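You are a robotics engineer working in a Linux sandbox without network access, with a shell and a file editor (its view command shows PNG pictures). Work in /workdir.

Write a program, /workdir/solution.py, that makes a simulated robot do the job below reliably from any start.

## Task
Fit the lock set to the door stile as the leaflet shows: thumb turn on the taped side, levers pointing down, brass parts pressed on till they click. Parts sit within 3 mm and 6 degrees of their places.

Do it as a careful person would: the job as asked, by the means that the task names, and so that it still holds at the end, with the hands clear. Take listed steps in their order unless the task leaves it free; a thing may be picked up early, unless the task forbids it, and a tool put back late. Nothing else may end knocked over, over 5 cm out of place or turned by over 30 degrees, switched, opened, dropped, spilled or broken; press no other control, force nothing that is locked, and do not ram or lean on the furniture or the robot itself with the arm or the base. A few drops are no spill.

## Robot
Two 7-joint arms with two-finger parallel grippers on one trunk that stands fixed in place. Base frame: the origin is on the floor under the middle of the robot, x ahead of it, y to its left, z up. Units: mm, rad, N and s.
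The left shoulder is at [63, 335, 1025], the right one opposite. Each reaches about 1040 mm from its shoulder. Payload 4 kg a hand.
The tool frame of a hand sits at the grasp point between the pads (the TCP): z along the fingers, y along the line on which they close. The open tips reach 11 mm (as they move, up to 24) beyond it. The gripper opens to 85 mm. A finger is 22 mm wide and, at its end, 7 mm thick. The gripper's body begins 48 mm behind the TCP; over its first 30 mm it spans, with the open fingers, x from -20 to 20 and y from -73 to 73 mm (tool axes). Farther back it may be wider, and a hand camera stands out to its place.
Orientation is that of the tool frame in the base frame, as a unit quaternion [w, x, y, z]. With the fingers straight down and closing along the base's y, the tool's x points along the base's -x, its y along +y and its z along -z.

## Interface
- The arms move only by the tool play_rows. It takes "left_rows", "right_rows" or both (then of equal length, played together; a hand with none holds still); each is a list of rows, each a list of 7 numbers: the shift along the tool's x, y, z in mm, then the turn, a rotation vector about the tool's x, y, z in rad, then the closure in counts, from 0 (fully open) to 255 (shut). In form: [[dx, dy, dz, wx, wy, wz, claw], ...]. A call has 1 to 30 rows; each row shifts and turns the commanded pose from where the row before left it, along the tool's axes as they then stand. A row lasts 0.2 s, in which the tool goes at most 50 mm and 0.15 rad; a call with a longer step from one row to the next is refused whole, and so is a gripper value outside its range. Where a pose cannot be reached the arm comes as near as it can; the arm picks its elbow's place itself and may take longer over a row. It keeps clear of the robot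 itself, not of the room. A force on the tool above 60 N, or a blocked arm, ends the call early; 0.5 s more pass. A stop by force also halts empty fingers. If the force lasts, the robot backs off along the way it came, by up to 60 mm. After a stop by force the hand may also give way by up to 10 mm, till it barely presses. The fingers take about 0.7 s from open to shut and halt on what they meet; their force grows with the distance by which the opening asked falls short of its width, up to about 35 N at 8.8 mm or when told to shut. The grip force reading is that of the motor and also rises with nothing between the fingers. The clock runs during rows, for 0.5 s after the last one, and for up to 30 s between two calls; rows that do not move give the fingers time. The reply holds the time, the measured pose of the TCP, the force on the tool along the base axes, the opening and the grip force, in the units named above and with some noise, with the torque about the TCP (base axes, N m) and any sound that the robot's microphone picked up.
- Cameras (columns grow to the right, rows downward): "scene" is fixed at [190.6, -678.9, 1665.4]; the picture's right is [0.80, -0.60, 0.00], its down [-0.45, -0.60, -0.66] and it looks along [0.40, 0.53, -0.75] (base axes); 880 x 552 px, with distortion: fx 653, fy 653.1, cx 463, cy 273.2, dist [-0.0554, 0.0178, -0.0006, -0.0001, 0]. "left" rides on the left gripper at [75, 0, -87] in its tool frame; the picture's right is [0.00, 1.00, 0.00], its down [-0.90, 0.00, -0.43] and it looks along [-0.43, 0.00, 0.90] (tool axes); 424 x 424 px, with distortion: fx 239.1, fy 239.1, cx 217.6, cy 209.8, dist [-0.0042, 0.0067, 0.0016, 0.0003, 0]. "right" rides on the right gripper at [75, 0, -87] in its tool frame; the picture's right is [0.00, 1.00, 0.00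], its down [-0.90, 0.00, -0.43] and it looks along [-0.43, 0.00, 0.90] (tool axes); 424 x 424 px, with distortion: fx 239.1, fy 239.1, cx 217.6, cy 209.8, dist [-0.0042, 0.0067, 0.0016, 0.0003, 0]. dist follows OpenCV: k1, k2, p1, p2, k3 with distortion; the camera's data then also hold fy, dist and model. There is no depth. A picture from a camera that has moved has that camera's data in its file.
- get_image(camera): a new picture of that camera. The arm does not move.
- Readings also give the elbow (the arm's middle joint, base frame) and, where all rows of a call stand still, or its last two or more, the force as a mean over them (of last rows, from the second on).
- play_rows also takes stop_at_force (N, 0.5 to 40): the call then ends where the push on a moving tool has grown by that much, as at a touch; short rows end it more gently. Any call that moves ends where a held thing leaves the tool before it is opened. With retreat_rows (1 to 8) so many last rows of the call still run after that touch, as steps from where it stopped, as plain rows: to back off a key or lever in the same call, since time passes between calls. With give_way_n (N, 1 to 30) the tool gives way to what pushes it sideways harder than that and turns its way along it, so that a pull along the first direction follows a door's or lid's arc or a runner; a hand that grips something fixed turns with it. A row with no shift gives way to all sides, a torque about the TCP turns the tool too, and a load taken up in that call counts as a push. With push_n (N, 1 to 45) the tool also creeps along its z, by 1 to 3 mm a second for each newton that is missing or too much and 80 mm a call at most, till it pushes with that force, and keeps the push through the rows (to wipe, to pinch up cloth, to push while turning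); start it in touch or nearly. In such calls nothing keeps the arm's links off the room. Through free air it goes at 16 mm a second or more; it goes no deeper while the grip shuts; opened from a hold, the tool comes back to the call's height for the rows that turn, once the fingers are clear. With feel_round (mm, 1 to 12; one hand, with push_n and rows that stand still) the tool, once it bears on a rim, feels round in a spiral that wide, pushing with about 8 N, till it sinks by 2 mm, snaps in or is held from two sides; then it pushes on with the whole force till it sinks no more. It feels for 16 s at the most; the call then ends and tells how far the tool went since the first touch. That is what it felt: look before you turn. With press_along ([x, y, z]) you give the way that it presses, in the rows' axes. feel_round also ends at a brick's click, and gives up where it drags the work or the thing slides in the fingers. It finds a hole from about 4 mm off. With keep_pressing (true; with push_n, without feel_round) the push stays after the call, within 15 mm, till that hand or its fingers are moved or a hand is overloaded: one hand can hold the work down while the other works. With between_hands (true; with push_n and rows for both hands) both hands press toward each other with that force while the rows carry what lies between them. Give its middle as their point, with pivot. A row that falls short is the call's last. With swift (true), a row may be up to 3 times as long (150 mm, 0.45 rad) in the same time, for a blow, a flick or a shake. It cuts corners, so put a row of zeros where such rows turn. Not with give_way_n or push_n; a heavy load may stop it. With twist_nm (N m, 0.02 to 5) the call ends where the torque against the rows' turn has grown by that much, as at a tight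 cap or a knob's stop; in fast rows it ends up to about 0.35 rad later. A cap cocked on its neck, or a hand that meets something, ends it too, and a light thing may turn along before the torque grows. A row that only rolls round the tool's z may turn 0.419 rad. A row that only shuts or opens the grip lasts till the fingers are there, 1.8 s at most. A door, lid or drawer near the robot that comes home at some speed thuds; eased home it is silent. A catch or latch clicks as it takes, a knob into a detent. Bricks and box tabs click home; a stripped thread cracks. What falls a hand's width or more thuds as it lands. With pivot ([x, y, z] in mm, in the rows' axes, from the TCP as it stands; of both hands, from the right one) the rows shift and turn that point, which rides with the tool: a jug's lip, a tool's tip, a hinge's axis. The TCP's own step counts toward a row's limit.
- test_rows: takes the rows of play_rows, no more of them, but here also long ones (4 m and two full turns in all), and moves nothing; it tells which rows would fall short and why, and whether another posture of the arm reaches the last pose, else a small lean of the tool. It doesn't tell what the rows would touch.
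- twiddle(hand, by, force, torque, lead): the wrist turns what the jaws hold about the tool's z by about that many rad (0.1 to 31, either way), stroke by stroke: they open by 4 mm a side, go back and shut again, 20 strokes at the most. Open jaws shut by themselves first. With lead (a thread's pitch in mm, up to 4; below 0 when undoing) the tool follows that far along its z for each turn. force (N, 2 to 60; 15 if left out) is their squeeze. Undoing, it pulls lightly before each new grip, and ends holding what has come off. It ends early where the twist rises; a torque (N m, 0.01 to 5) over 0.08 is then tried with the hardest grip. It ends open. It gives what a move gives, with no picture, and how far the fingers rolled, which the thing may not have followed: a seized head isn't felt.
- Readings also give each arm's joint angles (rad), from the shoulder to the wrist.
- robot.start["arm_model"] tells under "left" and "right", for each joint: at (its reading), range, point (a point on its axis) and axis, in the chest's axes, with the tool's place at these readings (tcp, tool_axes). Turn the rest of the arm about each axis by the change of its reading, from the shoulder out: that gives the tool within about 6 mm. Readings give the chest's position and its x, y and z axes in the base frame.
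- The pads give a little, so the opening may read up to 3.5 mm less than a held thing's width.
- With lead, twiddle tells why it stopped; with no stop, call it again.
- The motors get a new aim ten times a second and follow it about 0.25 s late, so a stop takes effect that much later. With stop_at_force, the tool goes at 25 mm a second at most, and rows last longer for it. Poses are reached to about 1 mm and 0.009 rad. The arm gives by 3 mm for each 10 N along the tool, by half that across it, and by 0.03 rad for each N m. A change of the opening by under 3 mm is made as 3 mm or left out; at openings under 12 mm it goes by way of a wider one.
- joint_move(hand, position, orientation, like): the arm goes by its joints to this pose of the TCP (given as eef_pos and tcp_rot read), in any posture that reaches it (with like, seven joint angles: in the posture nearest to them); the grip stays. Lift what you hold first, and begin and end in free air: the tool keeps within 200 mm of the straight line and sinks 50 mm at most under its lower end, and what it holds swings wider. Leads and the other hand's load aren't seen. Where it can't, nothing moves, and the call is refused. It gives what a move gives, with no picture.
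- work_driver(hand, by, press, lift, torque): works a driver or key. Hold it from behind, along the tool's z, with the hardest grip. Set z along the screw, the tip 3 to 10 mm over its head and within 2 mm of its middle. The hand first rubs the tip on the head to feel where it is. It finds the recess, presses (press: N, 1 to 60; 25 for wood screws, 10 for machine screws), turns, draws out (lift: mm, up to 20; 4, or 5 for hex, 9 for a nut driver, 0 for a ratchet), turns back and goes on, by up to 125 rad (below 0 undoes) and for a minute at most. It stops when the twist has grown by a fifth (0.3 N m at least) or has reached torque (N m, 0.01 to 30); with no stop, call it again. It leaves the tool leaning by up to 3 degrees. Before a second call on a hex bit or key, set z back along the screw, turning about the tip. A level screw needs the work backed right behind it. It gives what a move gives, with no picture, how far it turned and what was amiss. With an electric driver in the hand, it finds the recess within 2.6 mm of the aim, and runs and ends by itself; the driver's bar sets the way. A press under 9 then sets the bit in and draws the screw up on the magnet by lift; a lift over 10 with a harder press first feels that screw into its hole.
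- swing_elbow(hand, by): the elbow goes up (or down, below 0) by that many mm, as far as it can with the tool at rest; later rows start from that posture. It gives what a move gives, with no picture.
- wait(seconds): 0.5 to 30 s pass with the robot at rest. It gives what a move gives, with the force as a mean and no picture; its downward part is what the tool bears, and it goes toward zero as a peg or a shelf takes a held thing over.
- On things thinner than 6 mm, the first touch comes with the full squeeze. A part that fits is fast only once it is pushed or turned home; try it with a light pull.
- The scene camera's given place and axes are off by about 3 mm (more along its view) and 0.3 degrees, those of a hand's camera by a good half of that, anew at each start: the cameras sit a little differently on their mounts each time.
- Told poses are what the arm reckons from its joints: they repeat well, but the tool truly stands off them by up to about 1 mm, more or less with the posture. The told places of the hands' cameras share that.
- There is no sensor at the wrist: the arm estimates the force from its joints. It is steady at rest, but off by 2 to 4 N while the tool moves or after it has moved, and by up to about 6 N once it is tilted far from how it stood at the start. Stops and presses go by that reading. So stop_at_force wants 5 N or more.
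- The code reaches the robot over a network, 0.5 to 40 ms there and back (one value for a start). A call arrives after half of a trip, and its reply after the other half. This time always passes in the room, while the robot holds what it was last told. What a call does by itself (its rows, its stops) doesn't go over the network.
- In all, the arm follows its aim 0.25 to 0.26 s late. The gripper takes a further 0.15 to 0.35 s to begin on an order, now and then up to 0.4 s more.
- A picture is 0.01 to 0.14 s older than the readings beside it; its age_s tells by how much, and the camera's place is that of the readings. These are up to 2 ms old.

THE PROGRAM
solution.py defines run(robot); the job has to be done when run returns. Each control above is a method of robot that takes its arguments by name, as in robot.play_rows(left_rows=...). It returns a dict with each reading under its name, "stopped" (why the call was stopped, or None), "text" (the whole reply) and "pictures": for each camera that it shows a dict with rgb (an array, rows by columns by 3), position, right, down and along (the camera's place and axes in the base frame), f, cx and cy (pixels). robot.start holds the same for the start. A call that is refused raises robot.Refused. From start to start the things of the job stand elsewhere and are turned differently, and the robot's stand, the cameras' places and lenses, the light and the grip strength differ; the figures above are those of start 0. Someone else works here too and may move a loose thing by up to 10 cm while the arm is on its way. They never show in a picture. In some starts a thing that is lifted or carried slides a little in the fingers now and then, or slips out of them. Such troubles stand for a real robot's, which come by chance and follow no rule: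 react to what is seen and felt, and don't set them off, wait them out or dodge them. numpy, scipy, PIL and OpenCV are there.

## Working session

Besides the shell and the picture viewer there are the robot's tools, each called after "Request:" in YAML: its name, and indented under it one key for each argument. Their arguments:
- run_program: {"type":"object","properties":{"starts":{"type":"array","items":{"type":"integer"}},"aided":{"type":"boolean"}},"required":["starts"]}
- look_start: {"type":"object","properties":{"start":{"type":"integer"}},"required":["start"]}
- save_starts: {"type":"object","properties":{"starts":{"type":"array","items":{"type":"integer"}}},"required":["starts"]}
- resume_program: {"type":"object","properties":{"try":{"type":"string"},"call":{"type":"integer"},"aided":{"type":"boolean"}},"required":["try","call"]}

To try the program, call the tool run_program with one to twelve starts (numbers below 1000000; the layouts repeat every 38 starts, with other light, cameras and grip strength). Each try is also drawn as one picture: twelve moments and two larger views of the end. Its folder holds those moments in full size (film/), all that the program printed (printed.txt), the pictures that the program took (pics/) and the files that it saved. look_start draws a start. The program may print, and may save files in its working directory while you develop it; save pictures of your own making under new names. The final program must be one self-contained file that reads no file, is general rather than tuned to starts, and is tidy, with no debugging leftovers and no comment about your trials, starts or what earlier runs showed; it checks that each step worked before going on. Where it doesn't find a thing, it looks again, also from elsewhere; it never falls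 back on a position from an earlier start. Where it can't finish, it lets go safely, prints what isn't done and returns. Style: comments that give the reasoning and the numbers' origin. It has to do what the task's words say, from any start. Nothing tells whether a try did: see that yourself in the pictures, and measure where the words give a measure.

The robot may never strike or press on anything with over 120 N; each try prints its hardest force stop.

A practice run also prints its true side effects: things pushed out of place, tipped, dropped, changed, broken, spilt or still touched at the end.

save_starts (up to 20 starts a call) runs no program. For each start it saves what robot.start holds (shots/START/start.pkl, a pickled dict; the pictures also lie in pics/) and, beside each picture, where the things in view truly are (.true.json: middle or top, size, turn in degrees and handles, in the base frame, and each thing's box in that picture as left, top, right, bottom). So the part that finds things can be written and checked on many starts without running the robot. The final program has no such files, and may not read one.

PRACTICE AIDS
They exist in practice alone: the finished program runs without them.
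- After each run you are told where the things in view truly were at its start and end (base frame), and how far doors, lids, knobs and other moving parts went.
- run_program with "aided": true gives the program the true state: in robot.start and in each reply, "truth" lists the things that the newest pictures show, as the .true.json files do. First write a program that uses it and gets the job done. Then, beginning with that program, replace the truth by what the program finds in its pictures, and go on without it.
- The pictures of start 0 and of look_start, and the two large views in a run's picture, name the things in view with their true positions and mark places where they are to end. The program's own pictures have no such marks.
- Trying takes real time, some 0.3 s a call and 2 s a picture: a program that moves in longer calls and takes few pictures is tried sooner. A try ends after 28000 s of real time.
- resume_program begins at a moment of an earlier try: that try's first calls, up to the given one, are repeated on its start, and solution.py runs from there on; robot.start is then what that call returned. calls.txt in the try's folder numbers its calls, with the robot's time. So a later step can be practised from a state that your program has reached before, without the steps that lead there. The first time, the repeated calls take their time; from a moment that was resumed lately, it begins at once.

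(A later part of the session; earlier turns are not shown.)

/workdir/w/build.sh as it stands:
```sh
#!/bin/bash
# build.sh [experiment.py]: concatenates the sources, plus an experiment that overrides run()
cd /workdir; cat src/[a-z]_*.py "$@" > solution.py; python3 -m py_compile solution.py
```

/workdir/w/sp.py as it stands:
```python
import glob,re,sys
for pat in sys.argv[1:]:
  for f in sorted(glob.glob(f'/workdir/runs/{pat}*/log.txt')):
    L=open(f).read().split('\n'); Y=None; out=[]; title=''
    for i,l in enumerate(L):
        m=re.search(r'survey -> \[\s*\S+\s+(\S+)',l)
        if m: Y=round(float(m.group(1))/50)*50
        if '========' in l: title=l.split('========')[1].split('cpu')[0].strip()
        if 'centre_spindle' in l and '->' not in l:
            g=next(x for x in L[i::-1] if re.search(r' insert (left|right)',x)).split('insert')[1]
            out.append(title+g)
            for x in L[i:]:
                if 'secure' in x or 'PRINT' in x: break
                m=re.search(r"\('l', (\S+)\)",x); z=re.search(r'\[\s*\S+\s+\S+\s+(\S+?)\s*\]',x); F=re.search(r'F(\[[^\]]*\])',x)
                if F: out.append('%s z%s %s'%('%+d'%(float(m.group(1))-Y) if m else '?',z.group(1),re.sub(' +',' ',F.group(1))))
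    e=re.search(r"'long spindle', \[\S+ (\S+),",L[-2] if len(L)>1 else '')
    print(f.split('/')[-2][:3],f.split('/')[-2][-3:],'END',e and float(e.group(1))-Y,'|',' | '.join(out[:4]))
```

Request:
run_program:
  starts: [579,568]
  aided: true

```text
start 579: the program ran to its end; ended at 1292 s after 784 calls; force stops 0; side effects: none; picture: runs/060_start579/film.png
truly, at the start (base frame, mm): mortise lock middle [600.0, 284.0, 799.0], turned -91.0 degrees; long spindle middle [472.0, -418.0, 764.0], turned -90.0 degrees; short spindle middle [412.0, -418.0, 763.0], turned -90.0 degrees; lock faceplate middle [532.0, -419.0, 761.0], turned 0.0 degrees; lever rose middle [655.0, 16.0, 745.0], turned 68.0 degrees; lever rose middle [330.0, -435.0, 745.0], turned 133.0 degrees; red indicator middle [548.0, 122.0, 750.0], turned -114.0 degrees; thumb turn middle [559.0, -186.0, 758.0], turned -123.0 degrees; door lever middle [389.0, 120.0, 749.0], turned -151.0 degrees; door lever middle [385.0, -185.0, 749.0], turned 147.0 degrees; lock holder middle [600.0, 284.0, 760.0], turned -91.0 degrees
truly, at the end (base frame, mm): mortise lock middle [520.0, -100.0, 887.0], turned -90.0 degrees; lock faceplate middle [520.0, -100.0, 919.0], turned -90.0 degrees; lever rose middle [481.0, -73.0, 863.0], turned -180.0 degrees; lever rose middle [481.0, -127.0, 863.0], turned -180.0 degrees; red indicator middle [559.0, -67.0, 863.0], turned -180.0 degrees; thumb turn middle [559.0, -140.0, 863.0], turned -9.0 degrees; door lever middle [482.0, -39.0, 818.0], turned 0.0 degrees; door lever middle [481.0, -160.0, 818.0], turned 1.0 degrees; parts rest middle [477.0, -418.0, 750.0], turned -90.0 degrees
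[21] lock: it slipped out of the fingers
[681] left lever: it slipped out of the fingers
[783] The lock set is fitted.
time 1292.4 calls 783 cpu 92

start 568: the program ran to its end; ended at 1142 s after 720 calls; force stops 0; side effects: none; picture: runs/060_start568/film.png
truly, at the start (base frame, mm): mortise lock middle [592.0, 442.0, 799.0], turned -79.0 degrees; long spindle middle [665.0, -258.0, 764.0], turned -58.0 degrees; short spindle middle [614.0, -290.0, 763.0], turned -58.0 degrees; lock faceplate middle [716.0, -227.0, 761.0], turned 32.0 degrees; lever rose middle [433.0, 103.0, 745.0], turned -156.0 degrees; lever rose middle [598.0, 178.0, 745.0], turned -42.0 degrees; red indicator middle [818.0, 299.0, 750.0], turned -62.0 degrees; thumb turn middle [437.0, -28.0, 758.0], turned 167.0 degrees; door lever middle [467.0, 303.0, 749.0], turned -165.0 degrees; door lever middle [546.0, -57.0, 749.0], turned -149.0 degrees
truly, at the end (base frame, mm): mortise lock middle [620.0, 100.0, 887.0], turned -90.0 degrees; long spindle middle [581.0, 103.0, 863.0], turned 90.0 degrees; lock faceplate middle [620.0, 100.0, 919.0], turned -90.0 degrees; lever rose middle [581.0, 73.0, 863.0], turned -180.0 degrees; lever rose middle [581.0, 127.0, 863.0], turned -180.0 degrees; red indicator middle [659.0, 133.0, 863.0], turned 0.0 degrees; thumb turn middle [659.0, 59.0, 863.0], turned -13.0 degrees; door lever middle [580.0, 161.0, 818.0], turned -179.0 degrees; door lever middle [581.0, 39.0, 818.0], turned 1.0 degrees; lock holder middle [592.0, 442.0, 760.0], turned -79.0 degrees
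[720] The lock set is fitted.
time 1141.9 calls 720 cpu 75
```

```bash
cd /workdir && awk '/======== left lever/{f=1} f' runs/060_start579/log.txt | grep -v "sight " | cut -c1-220 | head -50; echo; grep -n "  # " runs/060_start568/log.txt | grep -v "snap\|thud\|\['" | cut -c1-200; python w/sp.py 060
```

```text
 665  1098 do ======== left lever cpu 77
 665  1098  pick 
 665  1098   pick -> 6.7 right #6 z[ 0. -0. -1.]
 666  1108   travel -> left [ 380.  390. 1150.] q[-1.4  0.2 -1.5  1.5  0.2  1.6  2.5]
 669  1116   travel -> right [369. 130. 886.] q[ 0.5  0.9 -0.9  1.3  0.7  1.3  2.2]
 671  1117   refresh -> ('pic91', (array([389.5, 119.9, 739.5]), 29), [([389.0, 120.0, 749.0], -151.0, 90), ([481.0, -160.0, 818.0], 1.0, 90)])
 675  1122   refresh -> ('pic92', (array([389.3, 119.4, 739.8]), 29), [([389.0, 120.0, 749.0], -151.0, 90), ([481.0, -160.0, 818.0], 1.0, 90)])
 677  1127   creep -> False right at [366.8 128.6 765.2] F[-1.2 -1.7 -0.5] w31.2
 680  1130   grasp -> width 18.8 F[ 1.9 -2.1  2.3] off [-0.2  0.   0.2] [ 0. -0.  0.]
 681  1131   # right play_rows None stopped in row 5 (right hand): the held thing left the tool; the commanded pose is now the measured one
 681  1131  PRINT left lever: it slipped out of the fingers
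 681  1131  recover 
 685  1136  find [366.9 129.2 810.9]
 686  1142   travel -> right [ 380. -390. 1150.] q[-1.4  0.2 -1.5  1.5  0.2  1.6  2.6]
 687  1145   travel -> left [ 401.  162. 1054.] q[-0.5  0.6 -1.3  1.5  0.3  1.5  1.6]
 689  1146  find -> (array([379.7,  95.4]), 0, [([379.0, 96.0, 749.0], -156.0, 90), ([481.0, -160.0, 818.0], 1.0, 90)])
 689  1146  pick 
 689  1146   pick -> 6.6 right #6 z[-0. -0. -1.]
 690  1154   travel -> left [ 380.  390. 1150.] q[-1.4  0.2 -1.5  1.5  0.2  1.6  2.5]
 692  1161   travel -> right [358. 107. 886.] q[ 0.5  0.9 -0.9  1.4  0.7  1.2  2.1]
 694  1162   refresh -> ('pic94', (array([379.6,  96.1, 739.8]), 24), [([379.0, 96.0, 749.0], -156.0, 90), ([481.0, -160.0, 818.0], 1.0, 90)])
 698  1168   refresh -> ('pic95', (array([379. ,  95.9, 739.6]), 23), [([379.0, 96.0, 749.0], -156.0, 90), ([481.0, -160.0, 818.0], 1.0, 90)])
 700  1173   creep -> False right at [357.5 107.5 765.6] F[-3.5 -0.5 -0.9] w30.4
 711  1183   grasp -> width 18.8 F[ 1.3 -1.6  1.9] off [ 0.4  0.  -0.2] [ 0.  -0.1  0. ]
 713  1187  pick -> right w19 #6
 713  1187  hand_over 
 715  1191   travel -> right [390. 121. 880.] q[-0.1  1.3 -1.5  2.   1.6  0.7  1.5]
 716  1194   travel -> left [447. 199. 935.] q[-1.   1.2 -1.6  1.9  0.7  0.9  2.4]
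 718  1195   held_pose pic96 w18.8 off [ 1.6 -2.9 -0.8] [ 0.  -0.1 -0.4] [0.75, 0.75] err [-1.3  2.5 -0.4] tilt 47/47
 721  1201   creep -> False left at [446.6 140.4 877.1] F[-0.1  0.9  1.4] w31.2
 732  1211   grasp -> width 18.8 F[ 1.4 -3.6 -0.4] off [0.6 0.  0.3] [ 0.  -0.2  0. ]
 736  1218   travel -> right [ 380. -390. 1150.] q[-1.4  0.2 -1.5  1.5  0.2  1.6  2.6]
 736  1218  insert left w19 #2
 736  1218    REFUSED it found no way there; nothing moved left [-0.85, 1.26, -1.46, 2.02, 0.82, 0.67, 2.31] [-0.57, 1.2, -0.74, 1.91, -1.02, 0.72, -0.46] [-1.38, 0.24, -1.49, 1.48, 0.25, 1.64, 2.55]
 738  1229   travel -> left [481.  63. 862.] q[-0.6  1.2 -0.7  1.9 -1.   0.7 -0.4]
 744  1241   travel -> right [345.  34. 900.] q[ 1.2  0.9 -0.5  1.9  1.4  1.5  1.2]
 749  1243   held_pose pic99 w18.8 off [-0.1  0.1 -1.5] [-0.   0.1  0. ] [0.72, 0.72] err [-0.4  0.3 -0.6] tilt 90/90
 754  1247   held_pose pic101 w18.8 off [ 1.3  0.1 -1.6] [-0. -0.  0.] [0.78, 0.78] err [-1.2 -0.2 -0.1] tilt 90/90
 764  1256   tare -> [ 1.6 -2.3  1.1] [ 0.5 -0.3 28.4] [0.2 0.1 0.1] F[0. 0. 0.] w18.8 [('l', -104.0), ('s', -100.0)]
 765  1258   creep -> False [-0.1 -0.5  2.7] [-0.  -0.2 -0.2] F[-1.  -1.3 -1.2] w18.8 [('l', -104.0), ('s', -100.0)]
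 765  1258   centre_spindle [-0.1 -0.5  2.7] [-0.  -0.2 -0.2] F[-1.  -1.3 -1.2] w18.8 [('l', -104.0), ('s', -100.0)]
 774  1267   centre_spindle -> [-0.   0.   1.2] [-0.8 -0.2 -0.2] F[-0.1 -7.3 -0.5] w18.8 [('l', -100.0), ('s', -100.0)]
 775  1270    # left play_rows snap stopped in row 8 (left hand): the force on the tool changed by as much as was asked; the commanded pose now lies on the row's line, as far along as the tool got
 775  1270   push -> 24 [ 0.2 -0.7 -0.3] [-0.6 -0.1 -0.2] F[-0.2 -2.6 -0.5] w18.8 [('l', -101.0), ('s', -100.0)]
 777  1273  secure 
 778  1274   travel -> right [345.   6. 900.] q[ 1.2  0.8 -0.5  2.   1.4  1.5  1.1]
 780  1275   stands_out pic102 -0.3 [0.76, 0.76] ([482.0, -39.0, 818.0], 0.0, 90)
 781  1284 travel -> left [ 380.  390. 1150.] q[-1.4  0.2 -1.5  1.5  0.2  1.6  2.5]
 783  1292 travel -> right [ 380. -390. 1150.] q[-1.4  0.3 -1.5  1.5  0.3  1.6  2.5]
 783  1292 PRINT The lock set is fitted.

060 568 END 3.0 | left lever left w19 #3 | -4 z2.9 [ 1.7 -1.6 1.5] | +4 z2.1 [ 3.3 -11.3 5.6] | +3 z-1.2 [ 2.9 -8.5 2.2]
060 579 END -1.0 | left lever left w19 #2 | -4 z2.7 [-1. -1.3 -1.2] | +0 z1.2 [-0.1 -7.3 -0.5] | -1 z-0.3 [-0.2 -2.6 -0.5]
```

```bash
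cd /workdir && w/build.sh && cmp solution.py w/solution_059.py && echo same && wc -l src/*.py && ls runs | tail -20
```

```text
same
    96 src/a_geom.py
   274 src/c_vision.py
   135 src/d_models.py
   559 src/e_arm.py
   224 src/f_find.py
   191 src/g_parts.py
   205 src/h_bench.py
   172 src/i_plan.py
    97 src/i_watch.py
   443 src/j_job.py
  2396 total
056_start566
056_start567
056_start573
057_start563
058_start526
058_start551
059_start568
059_start569
059_start570
059_start571
059_start572
059_start574
059_start575
059_start576
059_start577
059_start578
059_start579
059_start580
060_start568
060_start579
```

```bash
cd /workdir && cat src/j_job.py
```

```text
# ---------------------------------------------------------------------------
# The job.
# ---------------------------------------------------------------------------

LEFT, RIGHT = 1, -1  # the faces of the stile


class Step:
    """A part's place in the stile's frame, its number in the leaflet and the spindle that it goes over."""

    def __init__(self, number, title, place, over=None):
        self.number, self.title, self.place, self.over = number, title, place, over
        self.side = int(np.sign(round(place[1, 3])))
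        self.kind = title.removeprefix("left ").removeprefix("right ")


def make_steps(taped):
    """The lock's forend lies under the 3 mm faceplate, a lever on its 10 mm rose."""
    return [Step(2, "lock", shift(z=-3)),
            Step(3, "long spindle", seat(RIGHT, LEVER_X) @ shift(z=-HALF_THICK)),
            Step(3, "short spindle", seat(RIGHT, TURN_X) @ shift(z=-HALF_THICK)),
            Step(4, "faceplate", np.eye(4)),
            Step(5, "indicator", seat(-taped, TURN_X), "short spindle"),
            Step(6, "thumb turn", seat(taped, TURN_X), "short spindle"),
            Step(7, "right rose", seat(RIGHT, LEVER_X), "long spindle"),
            Step(7, "left rose", seat(LEFT, LEVER_X), "long spindle"),
            Step(8, "right lever", seat(RIGHT, LEVER_X) @ shift(z=10), "long spindle"),
            Step(8, "left lever", seat(LEFT, LEVER_X) @ shift(z=10), "long spindle")]


class Job:
    def __init__(self, robot):
        self.rig = Rig(robot)
        self.bench = Bench(self.rig)
        self.parts = {}  # by step

    # -- holding --

    def grasp(self, part, arm, grip, at):
        """Shut the fingers on a part that is `at` a pose."""
        arm.open_to(0)
        arm.rest()
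        if not arm.holds(grip.width) and (grip.reach is grip.T or arm.width < grip.width):
            raise Trouble(f"the fingers shut to {arm.width:.0f} mm, not to {grip.width:.0f}")
        # The pads centre the part and square it up; only its place along them is as it was seen.
        off = inv(arm.at) @ at @ grip.T
        part.arm, part.grip = arm, grip
        self.note_hold(part, shift(off[0, 3], 0, off[2, 3]) @ turn(Y, rotvec(off)[1]) @ inv(grip.T))

    def note_hold(self, part, held):
        part.held, part.arm.load = held, placed(held, part.kind.balls)

    def check_hold(self, part):
        if not part.arm.holds(part.grip.width):
            raise Trouble("it slipped out of the fingers")

    def let_go(self, arm, width):
        arm.open_to(width + LEEWAY)
        arm.load = np.zeros((0, 4))
        arm.withdraw()

    # -- from the bench to a hand --

    def pick(self, part, planner):
        """Take a part up, unless a closer look shows that it no longer lies as planned for."""
        plan = planner.pick(part.at)
        if plan is None:
            raise Trouble("no hand can get at it")
        _, arm, grip, T = plan
        part.failures.append((arm, grip))
        arm.other.park()
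        arm.withdraw()
        arm.open_to(OPEN)
        arm.travel(T @ shift(z=-HOVER), approach(T, NEAR, 0))
        for distance in (NEAR, 0):
            view = arm.look()
            self.bench.refresh(view, part, anew=distance > 0)
            if part.at is None:
                return
            if distance and part.disturbed and len(part.failures) > 1 and "spindle" in part.kind.name:
                self.bench.gauge(part, [view] + arm.look_aside())
            planned = T
            T = min((part.at @ like @ grip.reach for like in part.kind.turns), key=lambda pose_: gap(pose_, planned)[1])
            length, angle = gap(T, planned)
            # Moved by more than a small correction, it may need another grip or arm.
            if length > 25 or angle > 0.4 or np.isinf(planner.way_down(arm, T, grip)):
                return
            arm.open_to(grip.width + LEEWAY)
            arm.glide(T @ shift(z=-NEAR))
        part.doubted = False
        if arm.creep(T, 8) and arm.creep(T, 8) and gap(arm.at, T)[0] > 2.5:
            raise Trouble("the fingers met something")
        arm.settle(T, 0.8)
        part.doubted = True
        self.grasp(part, arm, grip, T @ inv(grip.T))
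        part.doubted = False
        part.failures.pop()
        self.bench.forget(part)
        *_, aside, up, arm.haven = planner.way_out(arm)
        if gap(arm.aimed, aside)[0] > 10:
            arm.glide(shift(z=3) @ arm.aimed)
            arm.glide(aside, step=8)
        arm.glide(up, step=10)
        arm.withdraw()
        self.check_hold(part)
        if part.kind.name == "rose" and part.disturbed and is_flipped(arm.look(), arm.at @ part.held):
            flipped = part.held @ shift(z=10) @ UPSIDE_DOWN
            part.grip, like = min(itertools.product(part.kind.grips, part.kind.turns),
                                  key=lambda pair: gap(flipped @ pair[1] @ pair[0].T, np.eye(4))[1])
            self.note_hold(part, flipped @ like)

    def hand_over(self, part, meeting):
        """Pass a part to the other hand; the giver lets go only once the taker's opening shows a hold."""
        _, tool, like, grip = meeting
        giver, taker, width = part.arm, part.arm.other, part.grip.width
        part.misses += 1
        taker.park()
        giver.travel(tool, approach(tool, 70))
        T = giver.at @ part.held @ like @ grip.T
        taker.open_to(OPEN)
        taker.travel(T @ shift(z=-80), [T])
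        self.check_hold(part)
        # The taker goes by what its own camera sees, as the two arms disagree by up to 2 mm.
        at = held_pose(part, taker.look(), giver.at, (2, 2, 2, 1.5, 1.5, 1.5), []) @ like
        taker.open_to(grip.width + LEEWAY)
        taker.glide(at @ grip.T @ shift(z=-50))
        if taker.creep(at @ grip.T, 8) and taker.creep(at @ grip.T, 8):
            raise Trouble("the taking hand met something")
        taker.settle(at @ grip.T, 0.8)
        self.grasp(part, taker, grip, at)
        part.misses, giver.haven, taker.haven = 0, tool @ shift(z=-70), taker.aimed
        self.let_go(giver, width)
        giver.park()

    def set_down(self, part, planner):
        """Lay a held part on the bench, to take it again another way."""
        arm, grip = part.arm, part.grip
        lie, spot, T = planner.relay(arm, grip)
        arm.other.park()
        arm.travel(T @ shift(z=-HOVER), approach(T, NEAR, 0))
        T = T @ inv(grip.T) @ inv(part.held)
        arm.glide(shift(z=25) @ T)
        if arm.creep(shift(z=-1) @ T):
            arm.creep(shift(z=-1) @ T)
        part.arm, part.misses, part.disturbed = None, 0, True
        self.bench.lay(part, lie, spot)
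        self.let_go(arm, grip.width)

    # -- from the hand to its place --

    def touch(self, part, frame, beyond, ways=None):
        """Creep with the finger tips up to a part at `frame` (stile's frame), and `beyond`.

        Returns the arm and the way that it goes.
        """
        arm, button = touch_pose(self.bench, part, frame, ways or part.kind.buttons)
        route = [self.bench.stile @ frame @ shift(z=z) @ button.T for z in (80, 0)]
        arm.withdraw()
        arm.open_to(OPEN)
        if not len(arm.other.load):
            arm.make_way(route)
        arm.travel(route[0], route[1:])
        T, way = stile_in(self.bench, [arm.look()]) @ frame @ button.T, -(self.bench.stile @ frame)[:3, 2]
        arm.open_to(button.width)
        arm.settle(pose(-(part.kind.short + 12) * way) @ T, 0.8)
        arm.tare()
        if not (arm.creep(pose(beyond * way) @ T, 10) and arm.creep(pose(beyond * way) @ T, 10)) and beyond <= 0:
            arm.settle(pose(beyond * way) @ T, 0.5)
        return arm, way

    def back_up(self, spindle, arm):
        """Hold finger tips at a spindle's end, since a light touch slides it through the lock."""
        self.touch(spindle, spindle.place if works_on(arm, spindle.place) else spindle.place @ UPSIDE_DOWN, beyond=-0.3)

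    def press_home(self, part, arm, way):
        """Push till it clicks, which the parts do at 15 to 30 N."""
        for force in (24, 38):
            if "snap" not in self.rig.heard:
                arm.push(way, force)
        part.clicked |= "snap" in self.rig.heard

    def line_up(self, part, goal):
        """Hold a part just before its place; returns that place as the holding arm sees it."""
        arm, kind, stile = part.arm, part.kind, self.bench.stile

        def tool(height):
            return stile @ goal @ shift(z=height) @ inv(part.held)

        def look():
            view = arm.look()
            view.screens.append((kind.model, arm.at @ part.held))
            self.check_hold(part)
            return view

        route = [tool(height) for height in (kind.entry + STAND_OFF, kind.entry, kind.short)]
        arm.other.park()
        arm.travel(shift(y=arm.side * kind.peek) @ route[0], route[1:])
        views = [look()]
        arm.haven = route[0]
        arm.glide(route[0])
        watch(self.bench, arm.other, part, route[1] @ part.held, lambda way: abs(way @ route[1][:3, 1]), route[1:])
        for height in (kind.entry + STAND_OFF, kind.entry):
            arm.glide(tool(height))
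            views.append(look())
            stile, across = stile_in(self.bench, views), arm.other.look()
            # The stile is in both hands' pictures, and ties the one to the other.
            seen = stile_in(self.bench, [across], [hand_screen(arm), (kind.model, arm.at @ part.held)])
            hand = seen @ inv(stile) @ arm.at
            self.note_hold(part, inv(hand) @ held_pose(part, across, hand, (1.5, 0.25, 1.5, 0.1, 2, 0.1), [(STILE, seen)]))
        return stile @ goal

    def feed(self, part, place, height):
        """Slide a lined-up part in as far as a height over its place, feeling round where it meets a rim."""
        arm, reached, feels, post = part.arm, np.inf, 0, part.arm.other.aimed
        arm.settle(place @ shift(z=part.kind.entry) @ inv(part.held))
        arm.tare()
        self.rig.heard.clear()
        for _ in range(10):
            arm.creep(part.brought(place, height or -3))
            if part.off(place)[2] < height + 4:
                return
            # A second stop at one place is a rim, and not the wandering force reading.  A hand that
            # backs the spindle gives way by 2 mm at each stop; that is no headway, and is taken back.
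            if part.off(place)[2] > reached - 3:
                feels += 1
                if feels > 3 or np.linalg.norm(part.off(place)[:2]) > 5:
                    break
                given = gap(arm.other.aimed, post)[0]
                if given > 1:
                    arm.glide(pose(given * place[:3, 2]) @ arm.aimed)
                    arm.other.glide(post, step=2)
                arm.rub(-place[:3, 2], 8, feel_round=3)
                # Feeling round leans the hand by up to 7 degrees; that is undone about the mouth.
                mouth = place @ shift(z=part.kind.mouth)
                lean = rotvec(inv(mouth) @ arm.at @ part.held) * (1, 1, 0)
                arm.glide(mouth @ turn(-lean) @ inv(mouth) @ arm.aimed, step=6)
            reached = part.off(place)[2]
        if part.off(place)[2] > height + 4:
            raise Trouble("it doesn't go in")

    def centre_spindle(self, lever, place):
        """Draw the long spindle back from the bottom of the first lever's socket, 4 mm off its place.

        The second lever jams on it when canted by 9 degrees, and so drags it; canted about a point
        between socket and pads, it puts no side load on it.  Pushed 6 mm aside (about 8 N), the
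        lever brakes it in the lock instead, and slides in again without it.
        """
        arm, pivot = lever.arm, lever.held @ shift(z=24)
        cants = [pivot @ turn(X, angle * DEG) @ inv(pivot) for angle in (9, -9)]
        cant = min(cants, key=lambda cant: arm.strain([arm.aimed @ cant]))
        arm.glide(arm.aimed @ cant, step=12)
        arm.rest()
        drawn = lever.off(place)[2] + 5.5  # about 1.5 mm are lost to play, and to drag on the way back
        for _ in range(4):
            if abs(lever.off(place)[2] - drawn) > 0.7:
                arm.glide(lever.brought(place, drawn), step=2)
                arm.rest()
        arm.glide(arm.aimed @ inv(cant), step=12)
        arm.glide(pose(6 * place[:3, 1]) @ arm.aimed, step=3)
        arm.glide(lever.brought(place, 2), step=2)

    def insert(self, part, step, goal):
        """Bring a held part to its place and let go of it there."""
        arm, kind = part.arm, part.kind
        place = self.line_up(part, goal)
        way = -place[:3, 2]
        part.misses += 1
        # After a slide the fingers may stand further forward; what they can't push in is pressed later.
        short = next((h for h in kind.short + np.arange(5) if self.rig.room.gap(placed(
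            self.bench.stile @ goal @ shift(z=h) @ inv(part.held), hand_balls(part.grip.width)), skip=[part]) > -1), None)
        if short is None:
            raise Trouble("it has slid too far in the fingers")
        # A spindle needs no backing once the part on its far end is on; a rose leaves that end open.
        capped = any(other.over == step.over and other.side != step.side and other.kind != "rose" and self.parts[other].done
                     for other in self.parts)
        if step.over and not capped:
            self.back_up(self.bench.all(step.over)[0], arm.other)
        post = arm.other.aimed
        if step.kind == "lever" and capped:
            self.feed(part, place, 3)
            self.centre_spindle(part, place)
        else:
            self.feed(part, place, short)
        if short:
            arm.glide(part.brought(place, short))
        elif kind.clicks:
            self.press_home(part, arm, way)
        else:
            arm.push(way, 10)
        if step.kind == "lever" and not capped:
            # The second lever may or may not shove the spindle to the socket's bottom; this makes it certain.
            arm.other.creep(pose(-6 * way) @ post, 10)
        part.pressed, part.misses = not short, 0
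        self.bench.fix(part, goal)
        self.let_go(arm, part.grip.width)
        part.clicked |= "snap" in self.rig.heard

    def secure(self, part):
        """See whether a part is at its place; if not quite, push it the rest of the way with the finger tips."""
        out = stands_out(self.bench, part) if part.pressed or part.clicked else 0
        silent = part.kind.clicks and not part.clicked
        # The task allows 3 mm, and the view is good to 1 mm; one that doesn't yield to more pushes is home.
        if part.pressed and abs(out) < 2 + 0.4 * min(part.misses, 3) and not (silent and part.misses < 4):
            part.done = True
            return
        if part.misses > 4:
            raise Trouble("it doesn't go home")
        part.misses += 1
        self.rig.heard.clear()
        if silent and part.pressed and part.kind.name == "faceplate":
            # With half a millimetre of room a side, it may rest on the recess's rim: nudge it from both sides.
            # Of the circle, 6 mm take a finger to its edge and 2 mm are lost to friction.
            arm, way = self.touch(part, part.place, 5, ASTRIDE)
            arm.rub(way, 7, circling=9.5)
        # A spindle that has gone in too far is pushed back from its other end.
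        overshot = out < -2 and "spindle" in part.kind.name
        arm, way = self.touch(part, part.place @ UPSIDE_DOWN if overshot else part.place, beyond=3 if part.kind.clicks else 0)
        if part.kind.clicks:
            self.press_home(part, arm, way)
        if part.kind.clicks and not part.clicked:
            # It rests on a rim, off which circling tips may drag it.
            arm.rub(way, 10, circling=2.5)
            self.press_home(part, arm, way)
        part.pressed = True
        arm.withdraw()
        part.clicked |= "snap" in self.rig.heard

    # -- steps --

    def share_out(self):
        """Of two like parts, each is taken on its own side, so that it needn't be carried high over the stile."""
        def leftward(part):
            return 0 if part.at is None else (part.at - self.bench.stile)[1, 3]

        for step in make_steps(self.bench.taped):
            spare = [part for part in self.bench.all(step.kind) if part not in self.parts.values()]
            self.parts[step] = max(spare, key=lambda part: step.side * leftward(part))

    def next_step(self):
        """In the leaflet's order; within one of its numbers, first the part that lies nearest the stile,
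        before the other one is in the way."""
        def order(step):
            at = self.parts[step].at
            return step.number, 0 if at is None else np.linalg.norm((at - self.bench.stile)[:2, 3])
        return min((step for step, part in self.parts.items() if not part.done), key=order, default=None)

    def advance(self, part, step, planner):
        """Do the next thing that the part needs."""
        if part.place is not None:
            self.secure(part)
        elif part.arm is None and part.at is None:
            self.bench.find(part)
        elif part.arm is None:
            self.pick(part, planner)
        elif part.misses > 1 or "pop" in self.rig.sounds:
            self.set_down(part, planner)
        elif (part.arm, part.grip) in planner.finals:
            self.insert(part, step, planner.way_in(part.arm, part.grip)[1])
        elif planner.meeting(part.arm, part.grip):
            self.hand_over(part, planner.meeting(part.arm, part.grip))
        else:
            self.set_down(part, planner)

    def recover(self, part, step):
        """After trouble: note whether the part is still held, and get the hands into free air."""
        if part.arm is not None:
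            arm = part.arm
            arm.load = np.zeros((0, 4))
            for _ in range(2):  # the robot may cut the first rest short, to report the same slip again
                arm.rest()
            if arm.holds(part.grip.width):
                self.note_hold(part, part.held)
            else:
                at = inv(self.bench.stile) @ arm.at @ part.held
                part.arm, part.last, part.disturbed, part.misses = None, arm.at[:3, 3], True, 0
                # What slips on its way in may stay there; only the lock falls far enough into its place to thud.
                if gap(at, step.place)[0] < part.kind.entry and (step.kind == "lock" or "thud" not in self.rig.heard):
                    self.bench.fix(part, min((step.place @ like for like in part.kind.turns), key=lambda T: gap(T, at)[1]))
        for arm in self.rig.arms:
            if arm is part.arm:
                arm.withdraw()
            else:
                self.let_go(arm, arm.width if arm.claw == 255 else arm.width - LEEWAY)

    def mind_pops(self, spindle):
        """A pop is a brass part coming loose: all that can have done so at that spindle are to be seen to again."""
        if "pop" in self.rig.sounds:
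            levers = [step.side for step, part in self.parts.items() if step.kind == "lever" and part.place is not None]
            for step, part in self.parts.items():
                if spindle and step.over == spindle and not (step.kind == "rose" and step.side in levers):
                    part.pressed, part.done, part.misses = False, False, 0
        self.rig.sounds.clear()

    def do(self, step):
        """Work at a step till it is done; ten troubles, or a part that is nowhere to be seen, end the job."""
        part = self.parts[step]
        planner, troubles = Planner(self.bench, part, step.place), []
        for _ in range(40):
            try:
                self.advance(part, step, planner)
            except Lost:
                self.bench.unfix(part)
            except Trouble as trouble:
                troubles.append(str(trouble))
                print(f"{step.title}: {trouble}")
                try:
                    self.recover(part, step)
                except Trouble:  # the part may slip out on the way back, too
                    self.recover(part, step)
            if part.done or (part.arm is None and "pop" in self.rig.sounds):
                return
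            if len(troubles) > 9 or "it wasn't found" in troubles:
                break
        if part.arm is not None:
            self.set_down(part, planner)
        raise Trouble(f"the {step.title} couldn't be fitted")

    def finish(self):
        """Take the hands out of the way."""
        for arm in self.rig.arms:
            try:
                arm.park()
            except Trouble as trouble:
                print(trouble)


def run(robot):
    job = Job(robot)
    try:
        job.bench.survey()
        job.share_out()
        for _ in range(2 * len(job.parts)):  # a step comes up again if its part has come loose
            step = job.next_step()
            if step:
                job.do(step)
                job.mind_pops(step.over)
    except Trouble as trouble:
        print(f"Stopped: {trouble}")
    job.finish()
    undone = [step.title for step, part in job.parts.items() if not part.done] if job.parts else ["all steps"]
    undone += [f"{step.title} (no click was heard)" for step, part in job.parts.items()
               if part.done and part.kind.clicks and not part.clicked]
    print("Not done: " + ", ".join(undone) if undone else "The lock set is fitted.")
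```

```bash
cd /workdir && cat src/h_bench.py src/i_plan.py
```

```text
# ---------------------------------------------------------------------------
# Keeping track of what is where.
# ---------------------------------------------------------------------------

# Points on the bench (stile's frame) to look at: the two sides first, then what those views miss.
LOOKOUTS = [(0, 240), (0, -240), (-170, 70), (-170, -70), (190, 130), (150, -110), (-110, 440), (-110, -440),
            (190, 400), (120, -400)]


def look_down(arm, point, distance, screens, steepness=90):
    """A view of a point on the bench, from as near that angle (degrees) as the arm comfortably gets."""
    eyes = [(rise, eye) for rise, eye in eyes_round(point, distance, (90, 78, 66, 54))
            if not any(hidden(model, T, eye, point[None] + 10 * Z, grow=15)[0] for model, T in screens)]
    arm.face(point, [(0.03 * abs(steepness - rise) + (steepness < 90) * arm.rig.chance.uniform(), eye) for rise, eye in eyes])
    return arm.look()


class Bench:
    def __init__(self, rig):
        self.rig, self.room = rig, rig.room
        kinds = make_kinds()
        self.parts = [Part(kinds[name]) for name in [*kinds, "rose", "lever"]]
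        self.stile = self.taped = self.leaflet = None

    def all(self, name):
        return [part for part in self.parts if part.kind.name == name]

    def fitted(self, but=None):
        return [(part.kind.model, self.stile @ part.place) for part in self.parts if part.place is not None and part is not but]

    def screens(self, but=None):
        """What may hide the bench."""
        return [(STILE + BRACKETS, self.stile)] + self.fitted(but) + ([] if self.leaflet is None else [(LEAFLET, self.leaflet)])

    def chart(self, view):
        return Chart(view, self.stile, self.screens())

    def lay(self, part, lie, spot):
        """Note that a part lies at a spot."""
        part.lie, part.at, part.last = lie, spot @ lie.T, spot[:3, 3]
        self.room.put(part, part.kind.model, part.at)
        if lie is self.all("lock")[0].kind.lies[0]:
            self.room.put("holder", HOLDER, spot)

    def forget(self, part):
        part.at = None
        self.room.remove(part)

    def fix(self, part, place):
        """Note that a part is at its place (stile's frame)."""
        part.arm, part.place, part.last = None, place, apply(self.stile, place[:3, 3])
        self.room.put(part, part.kind.model, self.stile @ place)

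    def unfix(self, part):
        part.place, part.disturbed, part.misses = None, True, 0
        part.clicked = part.pressed = part.done = False
        self.room.remove(part)

    def missing(self):
        return [part for part in self.parts if part.at is None and part.arm is None and part.place is None]

    def locate_stile(self, views):
        """Find the stile roughly in the first views, and then exactly in two close ones, which are returned.

        The right pose has over a third of its outline on edges from afar, and over half from near.
        """
        self.stile, share = find_stile(views)
        for arm in self.rig.arms * 2:
            if share > 0.33:
                self.room.put("fixed", STILE + BRACKETS + WALLS, self.stile)
                views = [self.look_out(x, y) for x, y in LOOKOUTS[:2]]
                near = scan(STILE, self.stile, views, spread(16, 16, 0, 2, [turn(Z, a * DEG) for a in range(-3, 4)]))
                self.stile, share = fit(STILE, near, views, (3, 3, 0.3, 0.05, 0.05, 2), reach=4)
                if share > 0.45:
                    return views
            # Look again, straight down on this arm's half of the space before the robot.
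            self.stile, share = find_stile([look_down(arm, np.array([580, 100 * arm.side - 80, BENCH_Z]), 520, [])])
            arm.park()
        raise Trouble("the stile wasn't found")

    def survey(self):
        """Find the stile, its tape, the leaflet and the parts."""
        pictures = self.rig.reading["pictures"]
        for arm in self.rig.arms:
            arm.calibrate(pictures[arm.name])
        # Until the bench has been seen, the hands stay above the tallest thing on it, the leaflet.
        self.room.put("unseen", [Box((250, 2000), (-2000, 2000), (0, 1010))], np.eye(4))
        self.room.put("bench", [Box((-2000, 2000), (-2000, 2000), (0, BENCH_Z))], np.eye(4))
        views = self.locate_stile([View(pictures["scene"])] + [arm.view(pictures[arm.name]) for arm in self.rig.arms])
        self.room.put("fixed", STILE + BRACKETS + WALLS, self.stile)
        self.room.top = apply(self.stile, (BENCH.low + BENCH.high) / 2)[:2], (BENCH.high - BENCH.low)[:2] / 2
        self.leaflet = find_leaflet([self.chart(view) for view in views + [View(self.rig.picture("scene"))]], self.stile)
        if self.leaflet is not None:
            self.room.put("leaflet", LEAFLET, self.leaflet)
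        self.room.remove("unseen")
        self.taped = taped_side(itertools.chain(views, (self.look_out(x, y, 420) for x, y in LOOKOUTS[2:4])), self.stile)
        self.spot(self.missing(), [self.chart(view) for view in views])
        self.search(self.missing(), LOOKOUTS[2:])

    def look_out(self, x, y, distance=520, steepness=90):
        arm = self.rig.arm(y)
        if np.linalg.norm(arm.other.at[:2, 3] - apply(self.stile, (x, y, 0))[:2]) < 300:
            arm.other.park()
        return look_down(arm, apply(self.stile, (x, y, -180)), distance, self.screens(), steepness)

    def search(self, parts, lookouts, steepness=90):
        """Look from place after place till the parts are found."""
        for x, y in lookouts:
            parts = [part for part in parts if part.at is None]
            if not parts:
                return
            try:
                self.spot(parts, [self.chart(self.look_out(x, y, 420, steepness))])
            except Trouble:
                continue

    def find(self, part):
        """Look for a lost part, first where it was last, and then all over again aslant, out of the glare."""
        lookouts, part.disturbed = LOOKOUTS, True
        if part.last is not None:
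            last = np.clip(apply(inv(self.stile), part.last)[:2], (-200, -600), (250, 600))
            last[1] = np.copysign(max(abs(last[1]), 70), last[1])  # beside the stile, not on it
            self.search([part], [last])
            lookouts = [last] + sorted(LOOKOUTS, key=lambda point: np.linalg.norm(point - last))
        for steepness in (66, 90):
            self.search([part], lookouts, steepness)
        if part.at is None:
            raise Trouble("it wasn't found")

    def sighting(self, kind, lie, chart, spot, twins):
        """Measure a thing at a spot; the red knob is what tells the indicator from the thumb turn."""
        spot, score = lie.measure(chart, spot, twins)
        if lie is kind.lies[0] and kind.name in ("indicator", "thumb turn"):
            red = chart.read("red", apply(spot, circle(shift(z=21), 4, 2)[0])).mean() > 0
            score *= red == (kind.name == "indicator")
        return spot, score

    def is_taken(self, lie, spot, but):
        """Whether another part is known to lie there."""
        probes = apply(spot, lie.inner) - 2 * Z
        return any(hidden(part.kind.model, part.at, 1e6 * Z, probes * (1, 1, 0) + BENCH_Z * Z, grow=2).mean() > 0.3
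                   for part in self.parts if part.at is not None and part is not but and part.kind.grips and but.kind.grips)

    def spot(self, parts, charts):
        """Give places to those of the parts that the charts show, the surest sightings first."""
        sightings = []
        for kind in {part.kind.name: part.kind for part in parts}.values():
            lies = dict.fromkeys(lie for part in parts if part.kind is kind for lie in part.lies)
            for lie, chart in itertools.product(lies, charts):
                for guess in lie.guesses(chart, 4):
                    spot, score = self.sighting(kind, lie, chart, guess, lie.twins)
                    if score > kind.least:
                        doubt = 0.7 if lie.stand and any(part.doubted for part in parts if part.kind is kind) else 1
                        sightings.append((score * lie.odds(chart, spot) * doubt, spot, kind, lie))
        parts = list(parts)
        for _, spot, kind, lie in sorted(sightings, key=lambda sighting: -sighting[0]):
            part = next((part for part in parts if part.kind is kind), None)
            if part and not self.is_taken(lie, spot, part):
                self.lay(part, lie, spot)
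                parts.remove(part)

    def refresh(self, view, wanted, anew):
        """Measure the parts that a close view shows; any may have been moved meanwhile.

        With `anew`, the wanted part's way of lying is decided afresh, as it is seen better now.
        Without, the fingers are about to hide it, and a poorer score will do.
        """
        chart, moved = self.chart(view), []
        for part in self.parts:
            if part.at is not None and (part is wanted or part.lie.shown(chart, part.spot) > 0.8):
                twins = part.lie.twins if anew and part is wanted else (0,)
                spot, score = self.sighting(part.kind, part.lie, chart, part.spot, twins)
                unsure = anew and part is wanted and (part.disturbed or part.doubted) and part.lie in part.lies
                if score > part.kind.least * (1 if anew else 0.7) and not unsure:
                    self.lay(part, part.lie, spot)
                else:
                    moved.append(part)
        if wanted in moved:
            self.forget(wanted)
            wanted.disturbed = True
        self.spot(moved, [chart])

    def gauge(self, part, views):
        """Find how high each end of a fallen spindle lies, as it may lean on the rest.

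        It has been measured in the first view, so its ends lie on two of that view's rays.
        """
        model, eye = part.kind.model, views[0].eye
        rays = apply(part.at, model[0].high[2] * np.array([-Z, Z])) - eye
        changes = []
        for heights in itertools.product(BENCH_Z + np.arange(3, RAIL_TOP + 15, 1.5), repeat=2):
            a, b = eye + rays * ((heights - eye[2]) / rays[:, 2])[:, None]
            changes.append(inv(part.at) @ aim((a + b) / 2, b - a, part.at[:3, 0]))
        at = fit(model, scan(model, part.at, views, changes), views, (1.5, 1.5, 3, 2, 2, 0.1), reach=3)[0]
        spot = pose((*at[:2, 3], BENCH_Z)) @ turn(Z, yaw_of(part.spot))
        self.lay(part, Lie(model, inv(spot) @ at, stand=RAIL_TOP), spot)

    def free_spots(self, part, lie, side):
        """Spots on one side where a part could lie with room round it, by places, the easiest for both arms first."""
        places = apply(self.stile, level_grid(np.arange(-150, 150, 35), side * np.arange(105, 421, 35), -180).reshape(-1, 3))
        places[:, 2] = BENCH_Z
        for place in places[np.argsort(cdist(places, [arm.shoulder for arm in self.rig.arms]).max(1))]:
            spots = np.array([pose(place) @ roll for roll in rolls(12)])
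            balls = np.array([placed(spot @ lie.T, part.kind.balls) for spot in spots])
            yield spots[(self.room.gap(balls, skip=[part, "bench"]) > 20) & on_bench(self.stile, balls[..., :3], 25).all(1)]
# ---------------------------------------------------------------------------
# Choosing arms and grips.  Costs are about 0 for an easy pose and 1 for a strained one.
# ---------------------------------------------------------------------------

HOVER, NEAR = 120.0, 45.0  # how far back along the fingers the hand stops to look at a part
STAND_OFF = 55.0  # how far before its entry a part is first held, with the boss still in view
LEEWAY = 12.0  # how much wider than a part the fingers open
UPRIGHT = -np.cos(50 * DEG)  # a hand goes down to the bench at 50 degrees off upright at most
HAND_OVER, RELAY = 5.0, 15.0  # what it costs to pass a part on in the air, or by way of the bench


def approach(T, *distances):
    return [T @ shift(z=-distance) for distance in distances]


def camera_below(T):
    """A camera above the hand sees the stile's top and stays clear of the bench."""
    return 0.3 * (1 - T[2, 0])


def works_on(arm, frame):
    """Each arm keeps to its own face of the stile; the top is open to both."""
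    return arm.side * frame[1, 2] > -0.5


class Planner:
    """The ways to bring one part to one place."""

    def __init__(self, bench, part, place):
        self.bench, self.room, self.arms = bench, bench.room, bench.rig.arms
        self.part, self.kind, self.place = part, part.kind, place
        self.finals, self.meetings = {}, {}
        for arm, grip in itertools.product(self.arms, self.kind.grips):
            way = grip.final and self.way_in(arm, grip)
            if way:
                self.finals[arm, grip] = way[0] + grip.cost
        if not self.finals:
            raise Trouble("no hand can get at its place")

    def cost(self, arm, route, grip):
        tightness = self.room.tightness(route[::-1], (grip.width + LEEWAY, grip.width), self.part)
        return tightness + arm.effort(route) if np.isfinite(tightness) else np.inf

    def way_down(self, arm, T, grip):
        """The cost of going down to a pose on the bench."""
        return self.cost(arm, approach(T, HOVER, 80, NEAR, 20, 0), grip) if T[2, 2] < UPRIGHT else np.inf

    def way_in(self, arm, grip):
        """Cost and pose (stile's frame) of the best among the part's like poses at its place."""
        options = []
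        for goal in (self.place @ like for like in self.kind.turns):
            heights = self.kind.entry + STAND_OFF, self.kind.entry, self.kind.short
            route = [self.bench.stile @ goal @ shift(z=z) @ grip.T for z in heights]
            route[0] = shift(y=arm.side * self.kind.peek) @ route[0]
            if works_on(arm, goal):
                options.append((self.cost(arm, route, grip) + camera_below(route[0]), goal))
        return cheapest(options)

    def meeting_places(self):
        """Costs and points for a hand-over, low beside the stile; its far side is for parts that must cross anyway."""
        side = np.sign(self.part.last[1] - self.bench.stile[1, 3])
        for x, y, z in itertools.product((-130, -60, 10), (150, 220, -150, -220), (-40, 30, 140)):
            point = apply(self.bench.stile, (x, side * y, z))
            yield self.room.risk(point) + (y < 0) * (0.5 if side * self.place[1, 3] < 0 else 6), point

    def meeting(self, giver, hold):
        """Cost, the giver's pose, the part's like turn and the taker's grip for a hand-over."""
        key = giver, hold, self.part.last[1] > self.bench.stile[1, 3]
        if key not in self.meetings:
            ways, places = [], list(self.meeting_places())
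            for (taker, grip), like in itertools.product(sorted(self.finals, key=self.finals.get), self.kind.turns):
                T = inv(hold.T) @ like @ grip.T
                if taker is giver or len(ways) > 2500 or min(
                        between(placed(pose_, hand_balls(grip.width + LEEWAY)), hand_balls(width))
                        for pose_ in approach(T, 0, 25, 50) for width in (hold.width, hold.width + LEEWAY)) < 2:
                    continue
                # Each hand comes from its own side, and together they point down or ahead.
                both = aim((0, 0, 0), Z + T[:3, 2] + 1e-3 * X, Z - T[:3, 2])
                for pitch, yaw in itertools.product((0, 30, 60, -30), (0, 25, -25)):
                    lean = turn(Z, yaw * DEG) @ turn(Y, -pitch * DEG) @ aim((0, 0, 0), -Z, -giver.side * Y) @ inv(both)
                    ways += [(cost + self.finals[taker, grip] + 0.003 * (abs(pitch) + abs(yaw)), pose(point) @ lean, like, grip)
                             for cost, point in places]
            options = [(np.inf,)]
            for cost, tool, like, grip in sorted(ways, key=lambda way: way[0]):
                if cost > min(option[0] for option in options) - 0.5:
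                    break
                taking = tool @ inv(hold.T) @ like @ grip.T
                balls = [placed(T, OPEN_BALLS) for T in approach(tool, 0, 70) + approach(taking, 80, 0)]
                if self.room.gap(np.vstack([*balls, placed(tool @ inv(hold.T), self.kind.balls)]), skip=[self.part]) > 35:
                    cost += giver.effort(approach(tool, 0, 70))
                    if cost < min(option[0] for option in options):
                        options.append((cost + giver.other.effort(approach(taking, 80, 0)), tool, like, grip))
            self.meetings[key] = cheapest(options)
        return self.meetings[key]

    def pick(self, at):
        """Cost, arm, grip and tool pose with which to take the part up where it lies `at`."""
        def least(arm, grip):
            onward = self.finals.get((arm, grip), HAND_OVER + min(self.finals.values()))
            return grip.cost + self.part.failures.count((arm, grip)) + onward

        options = [(np.inf,)]
        for arm, grip in sorted(itertools.product(self.arms, self.kind.grips), key=lambda pair: least(*pair)):
            if least(arm, grip) > min(option[0] for option in options) - 0.1:
                break
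            way = cheapest((self.way_down(arm, T, grip), T) for T in (at @ like @ grip.reach for like in self.kind.turns))
            if way:
                cost = way[0] + least(arm, grip)
                if (arm, grip) not in self.finals:
                    cost += self.meeting(arm, grip)[0] if self.meeting(arm, grip) else RELAY - HAND_OVER
                options.append((cost, arm, grip, way[1]))
        return cheapest(options)

    def way_out(self, arm):
        """Poses by which a part that has just been gripped is lifted, and then one in free air.

        It goes straight up by 45 mm, as the lock stands 32 mm deep in its holder, but first aside
        where a fitted part overhangs it.  It goes on up, or back by the way the hand came.
        """
        def route(aside, end):
            return [shift(z=3) @ arm.aimed, shift(*aside, 3) @ arm.aimed, shift(*aside, 45) @ arm.aimed, shift(*aside) @ end]

        def crowding(route):
            """How much nearer to things it comes than it is now."""
            poses = [blend(a, b, share) for a, b in itertools.pairwise([arm.aimed] + route) for share in np.linspace(0, 1, 10)]
            gaps = self.room.gap(np.array([placed(T, arm.carried()) for T in poses]), skip=["bench"])
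            return np.maximum(min(gaps[0] - 2, 2) - gaps, 0).sum()

        def cost(route):
            tight = max(30 - self.room.gap(placed(route[-1], arm.carried())), 0) / 15
            detour = gap(*route[:2])[0] / 30
            return crowding(route) + min(arm.strain(route), 20) + detour + tight + self.room.risk(route[-1][:3, 3])

        asides = [np.zeros(2)]
        if crowding(route(asides[0], arm.haven)):
            asides += [far * roll[:2, 0] for far in (30, 60, 90) for roll in rolls(12)]
        return min((route(aside, end) for aside in asides for end in (arm.haven, shift(z=100) @ arm.aimed)), key=cost)

    def resting_places(self, arm, grip, side):
        """Lies, spots and tool poses in which the arm could put the part down, the easiest first."""
        for lie in self.kind.lies + self.kind.falls:
            hold = min((lie.T @ like @ grip.T for like in self.kind.turns), key=lambda T: T[2, 2])
            # Fingers that reach past the part meet the bench first, and it falls the last few mm.
            hold[2, 3] += max(4.5 - placed(hold, finger_balls(grip.width))[:, 2].min(), 0)
            for spots in self.bench.free_spots(self.part, lie, side) if hold[2, 2] < UPRIGHT and not lie.stand else ():
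                costs = [self.way_down(arm, spot @ hold, grip) for spot in spots]
                yield from [(lie, spots[i], spots[i] @ hold) for i in np.argsort(costs)[:3] if costs[i] < 2]

    def relay(self, arm, grip):
        """A resting place, if possible on this side of the stile and one from which the part can go straight on."""
        near = np.sign(arm.at[1, 3] - self.bench.stile[1, 3])
        places = [place for side in (near, -near) for place in itertools.islice(self.resting_places(arm, grip, side), 15)]
        if not places:
            raise Trouble("there is no room to put it down")
        return next((place for place in places if (self.pick(place[1] @ place[0].T) or [np.inf])[0] < RELAY), places[0])


def touch_pose(bench, part, frame, ways):
    """The arm and the one of some ways in which it best sets its finger tips on a part at `frame` (stile's frame)."""
    options = []
    for button in ways:
        route = [bench.stile @ frame @ shift(z=z) @ button.T for z in (80, 0)]
        # Tips that lie flat on the part are the surest, so leaning counts threefold.
        cost = (bench.room.tightness(route[1:], [button.width], part) + bench.room.tightness(route[:1], [OPEN], part)
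                + 3 * button.cost + camera_below(route[0]))
        for arm in bench.rig.arms:
            if works_on(arm, frame) and np.isfinite(cost):
                length, angle = gap(arm.at, route[0])
                options.append((cost + arm.effort(route) + 0.2 * angle + 0.5 * (length > 200), arm, button))
    if not cheapest(options):
        raise Trouble(f"no hand can press on the {part.kind.name}")
    return cheapest(options)[1:]
```

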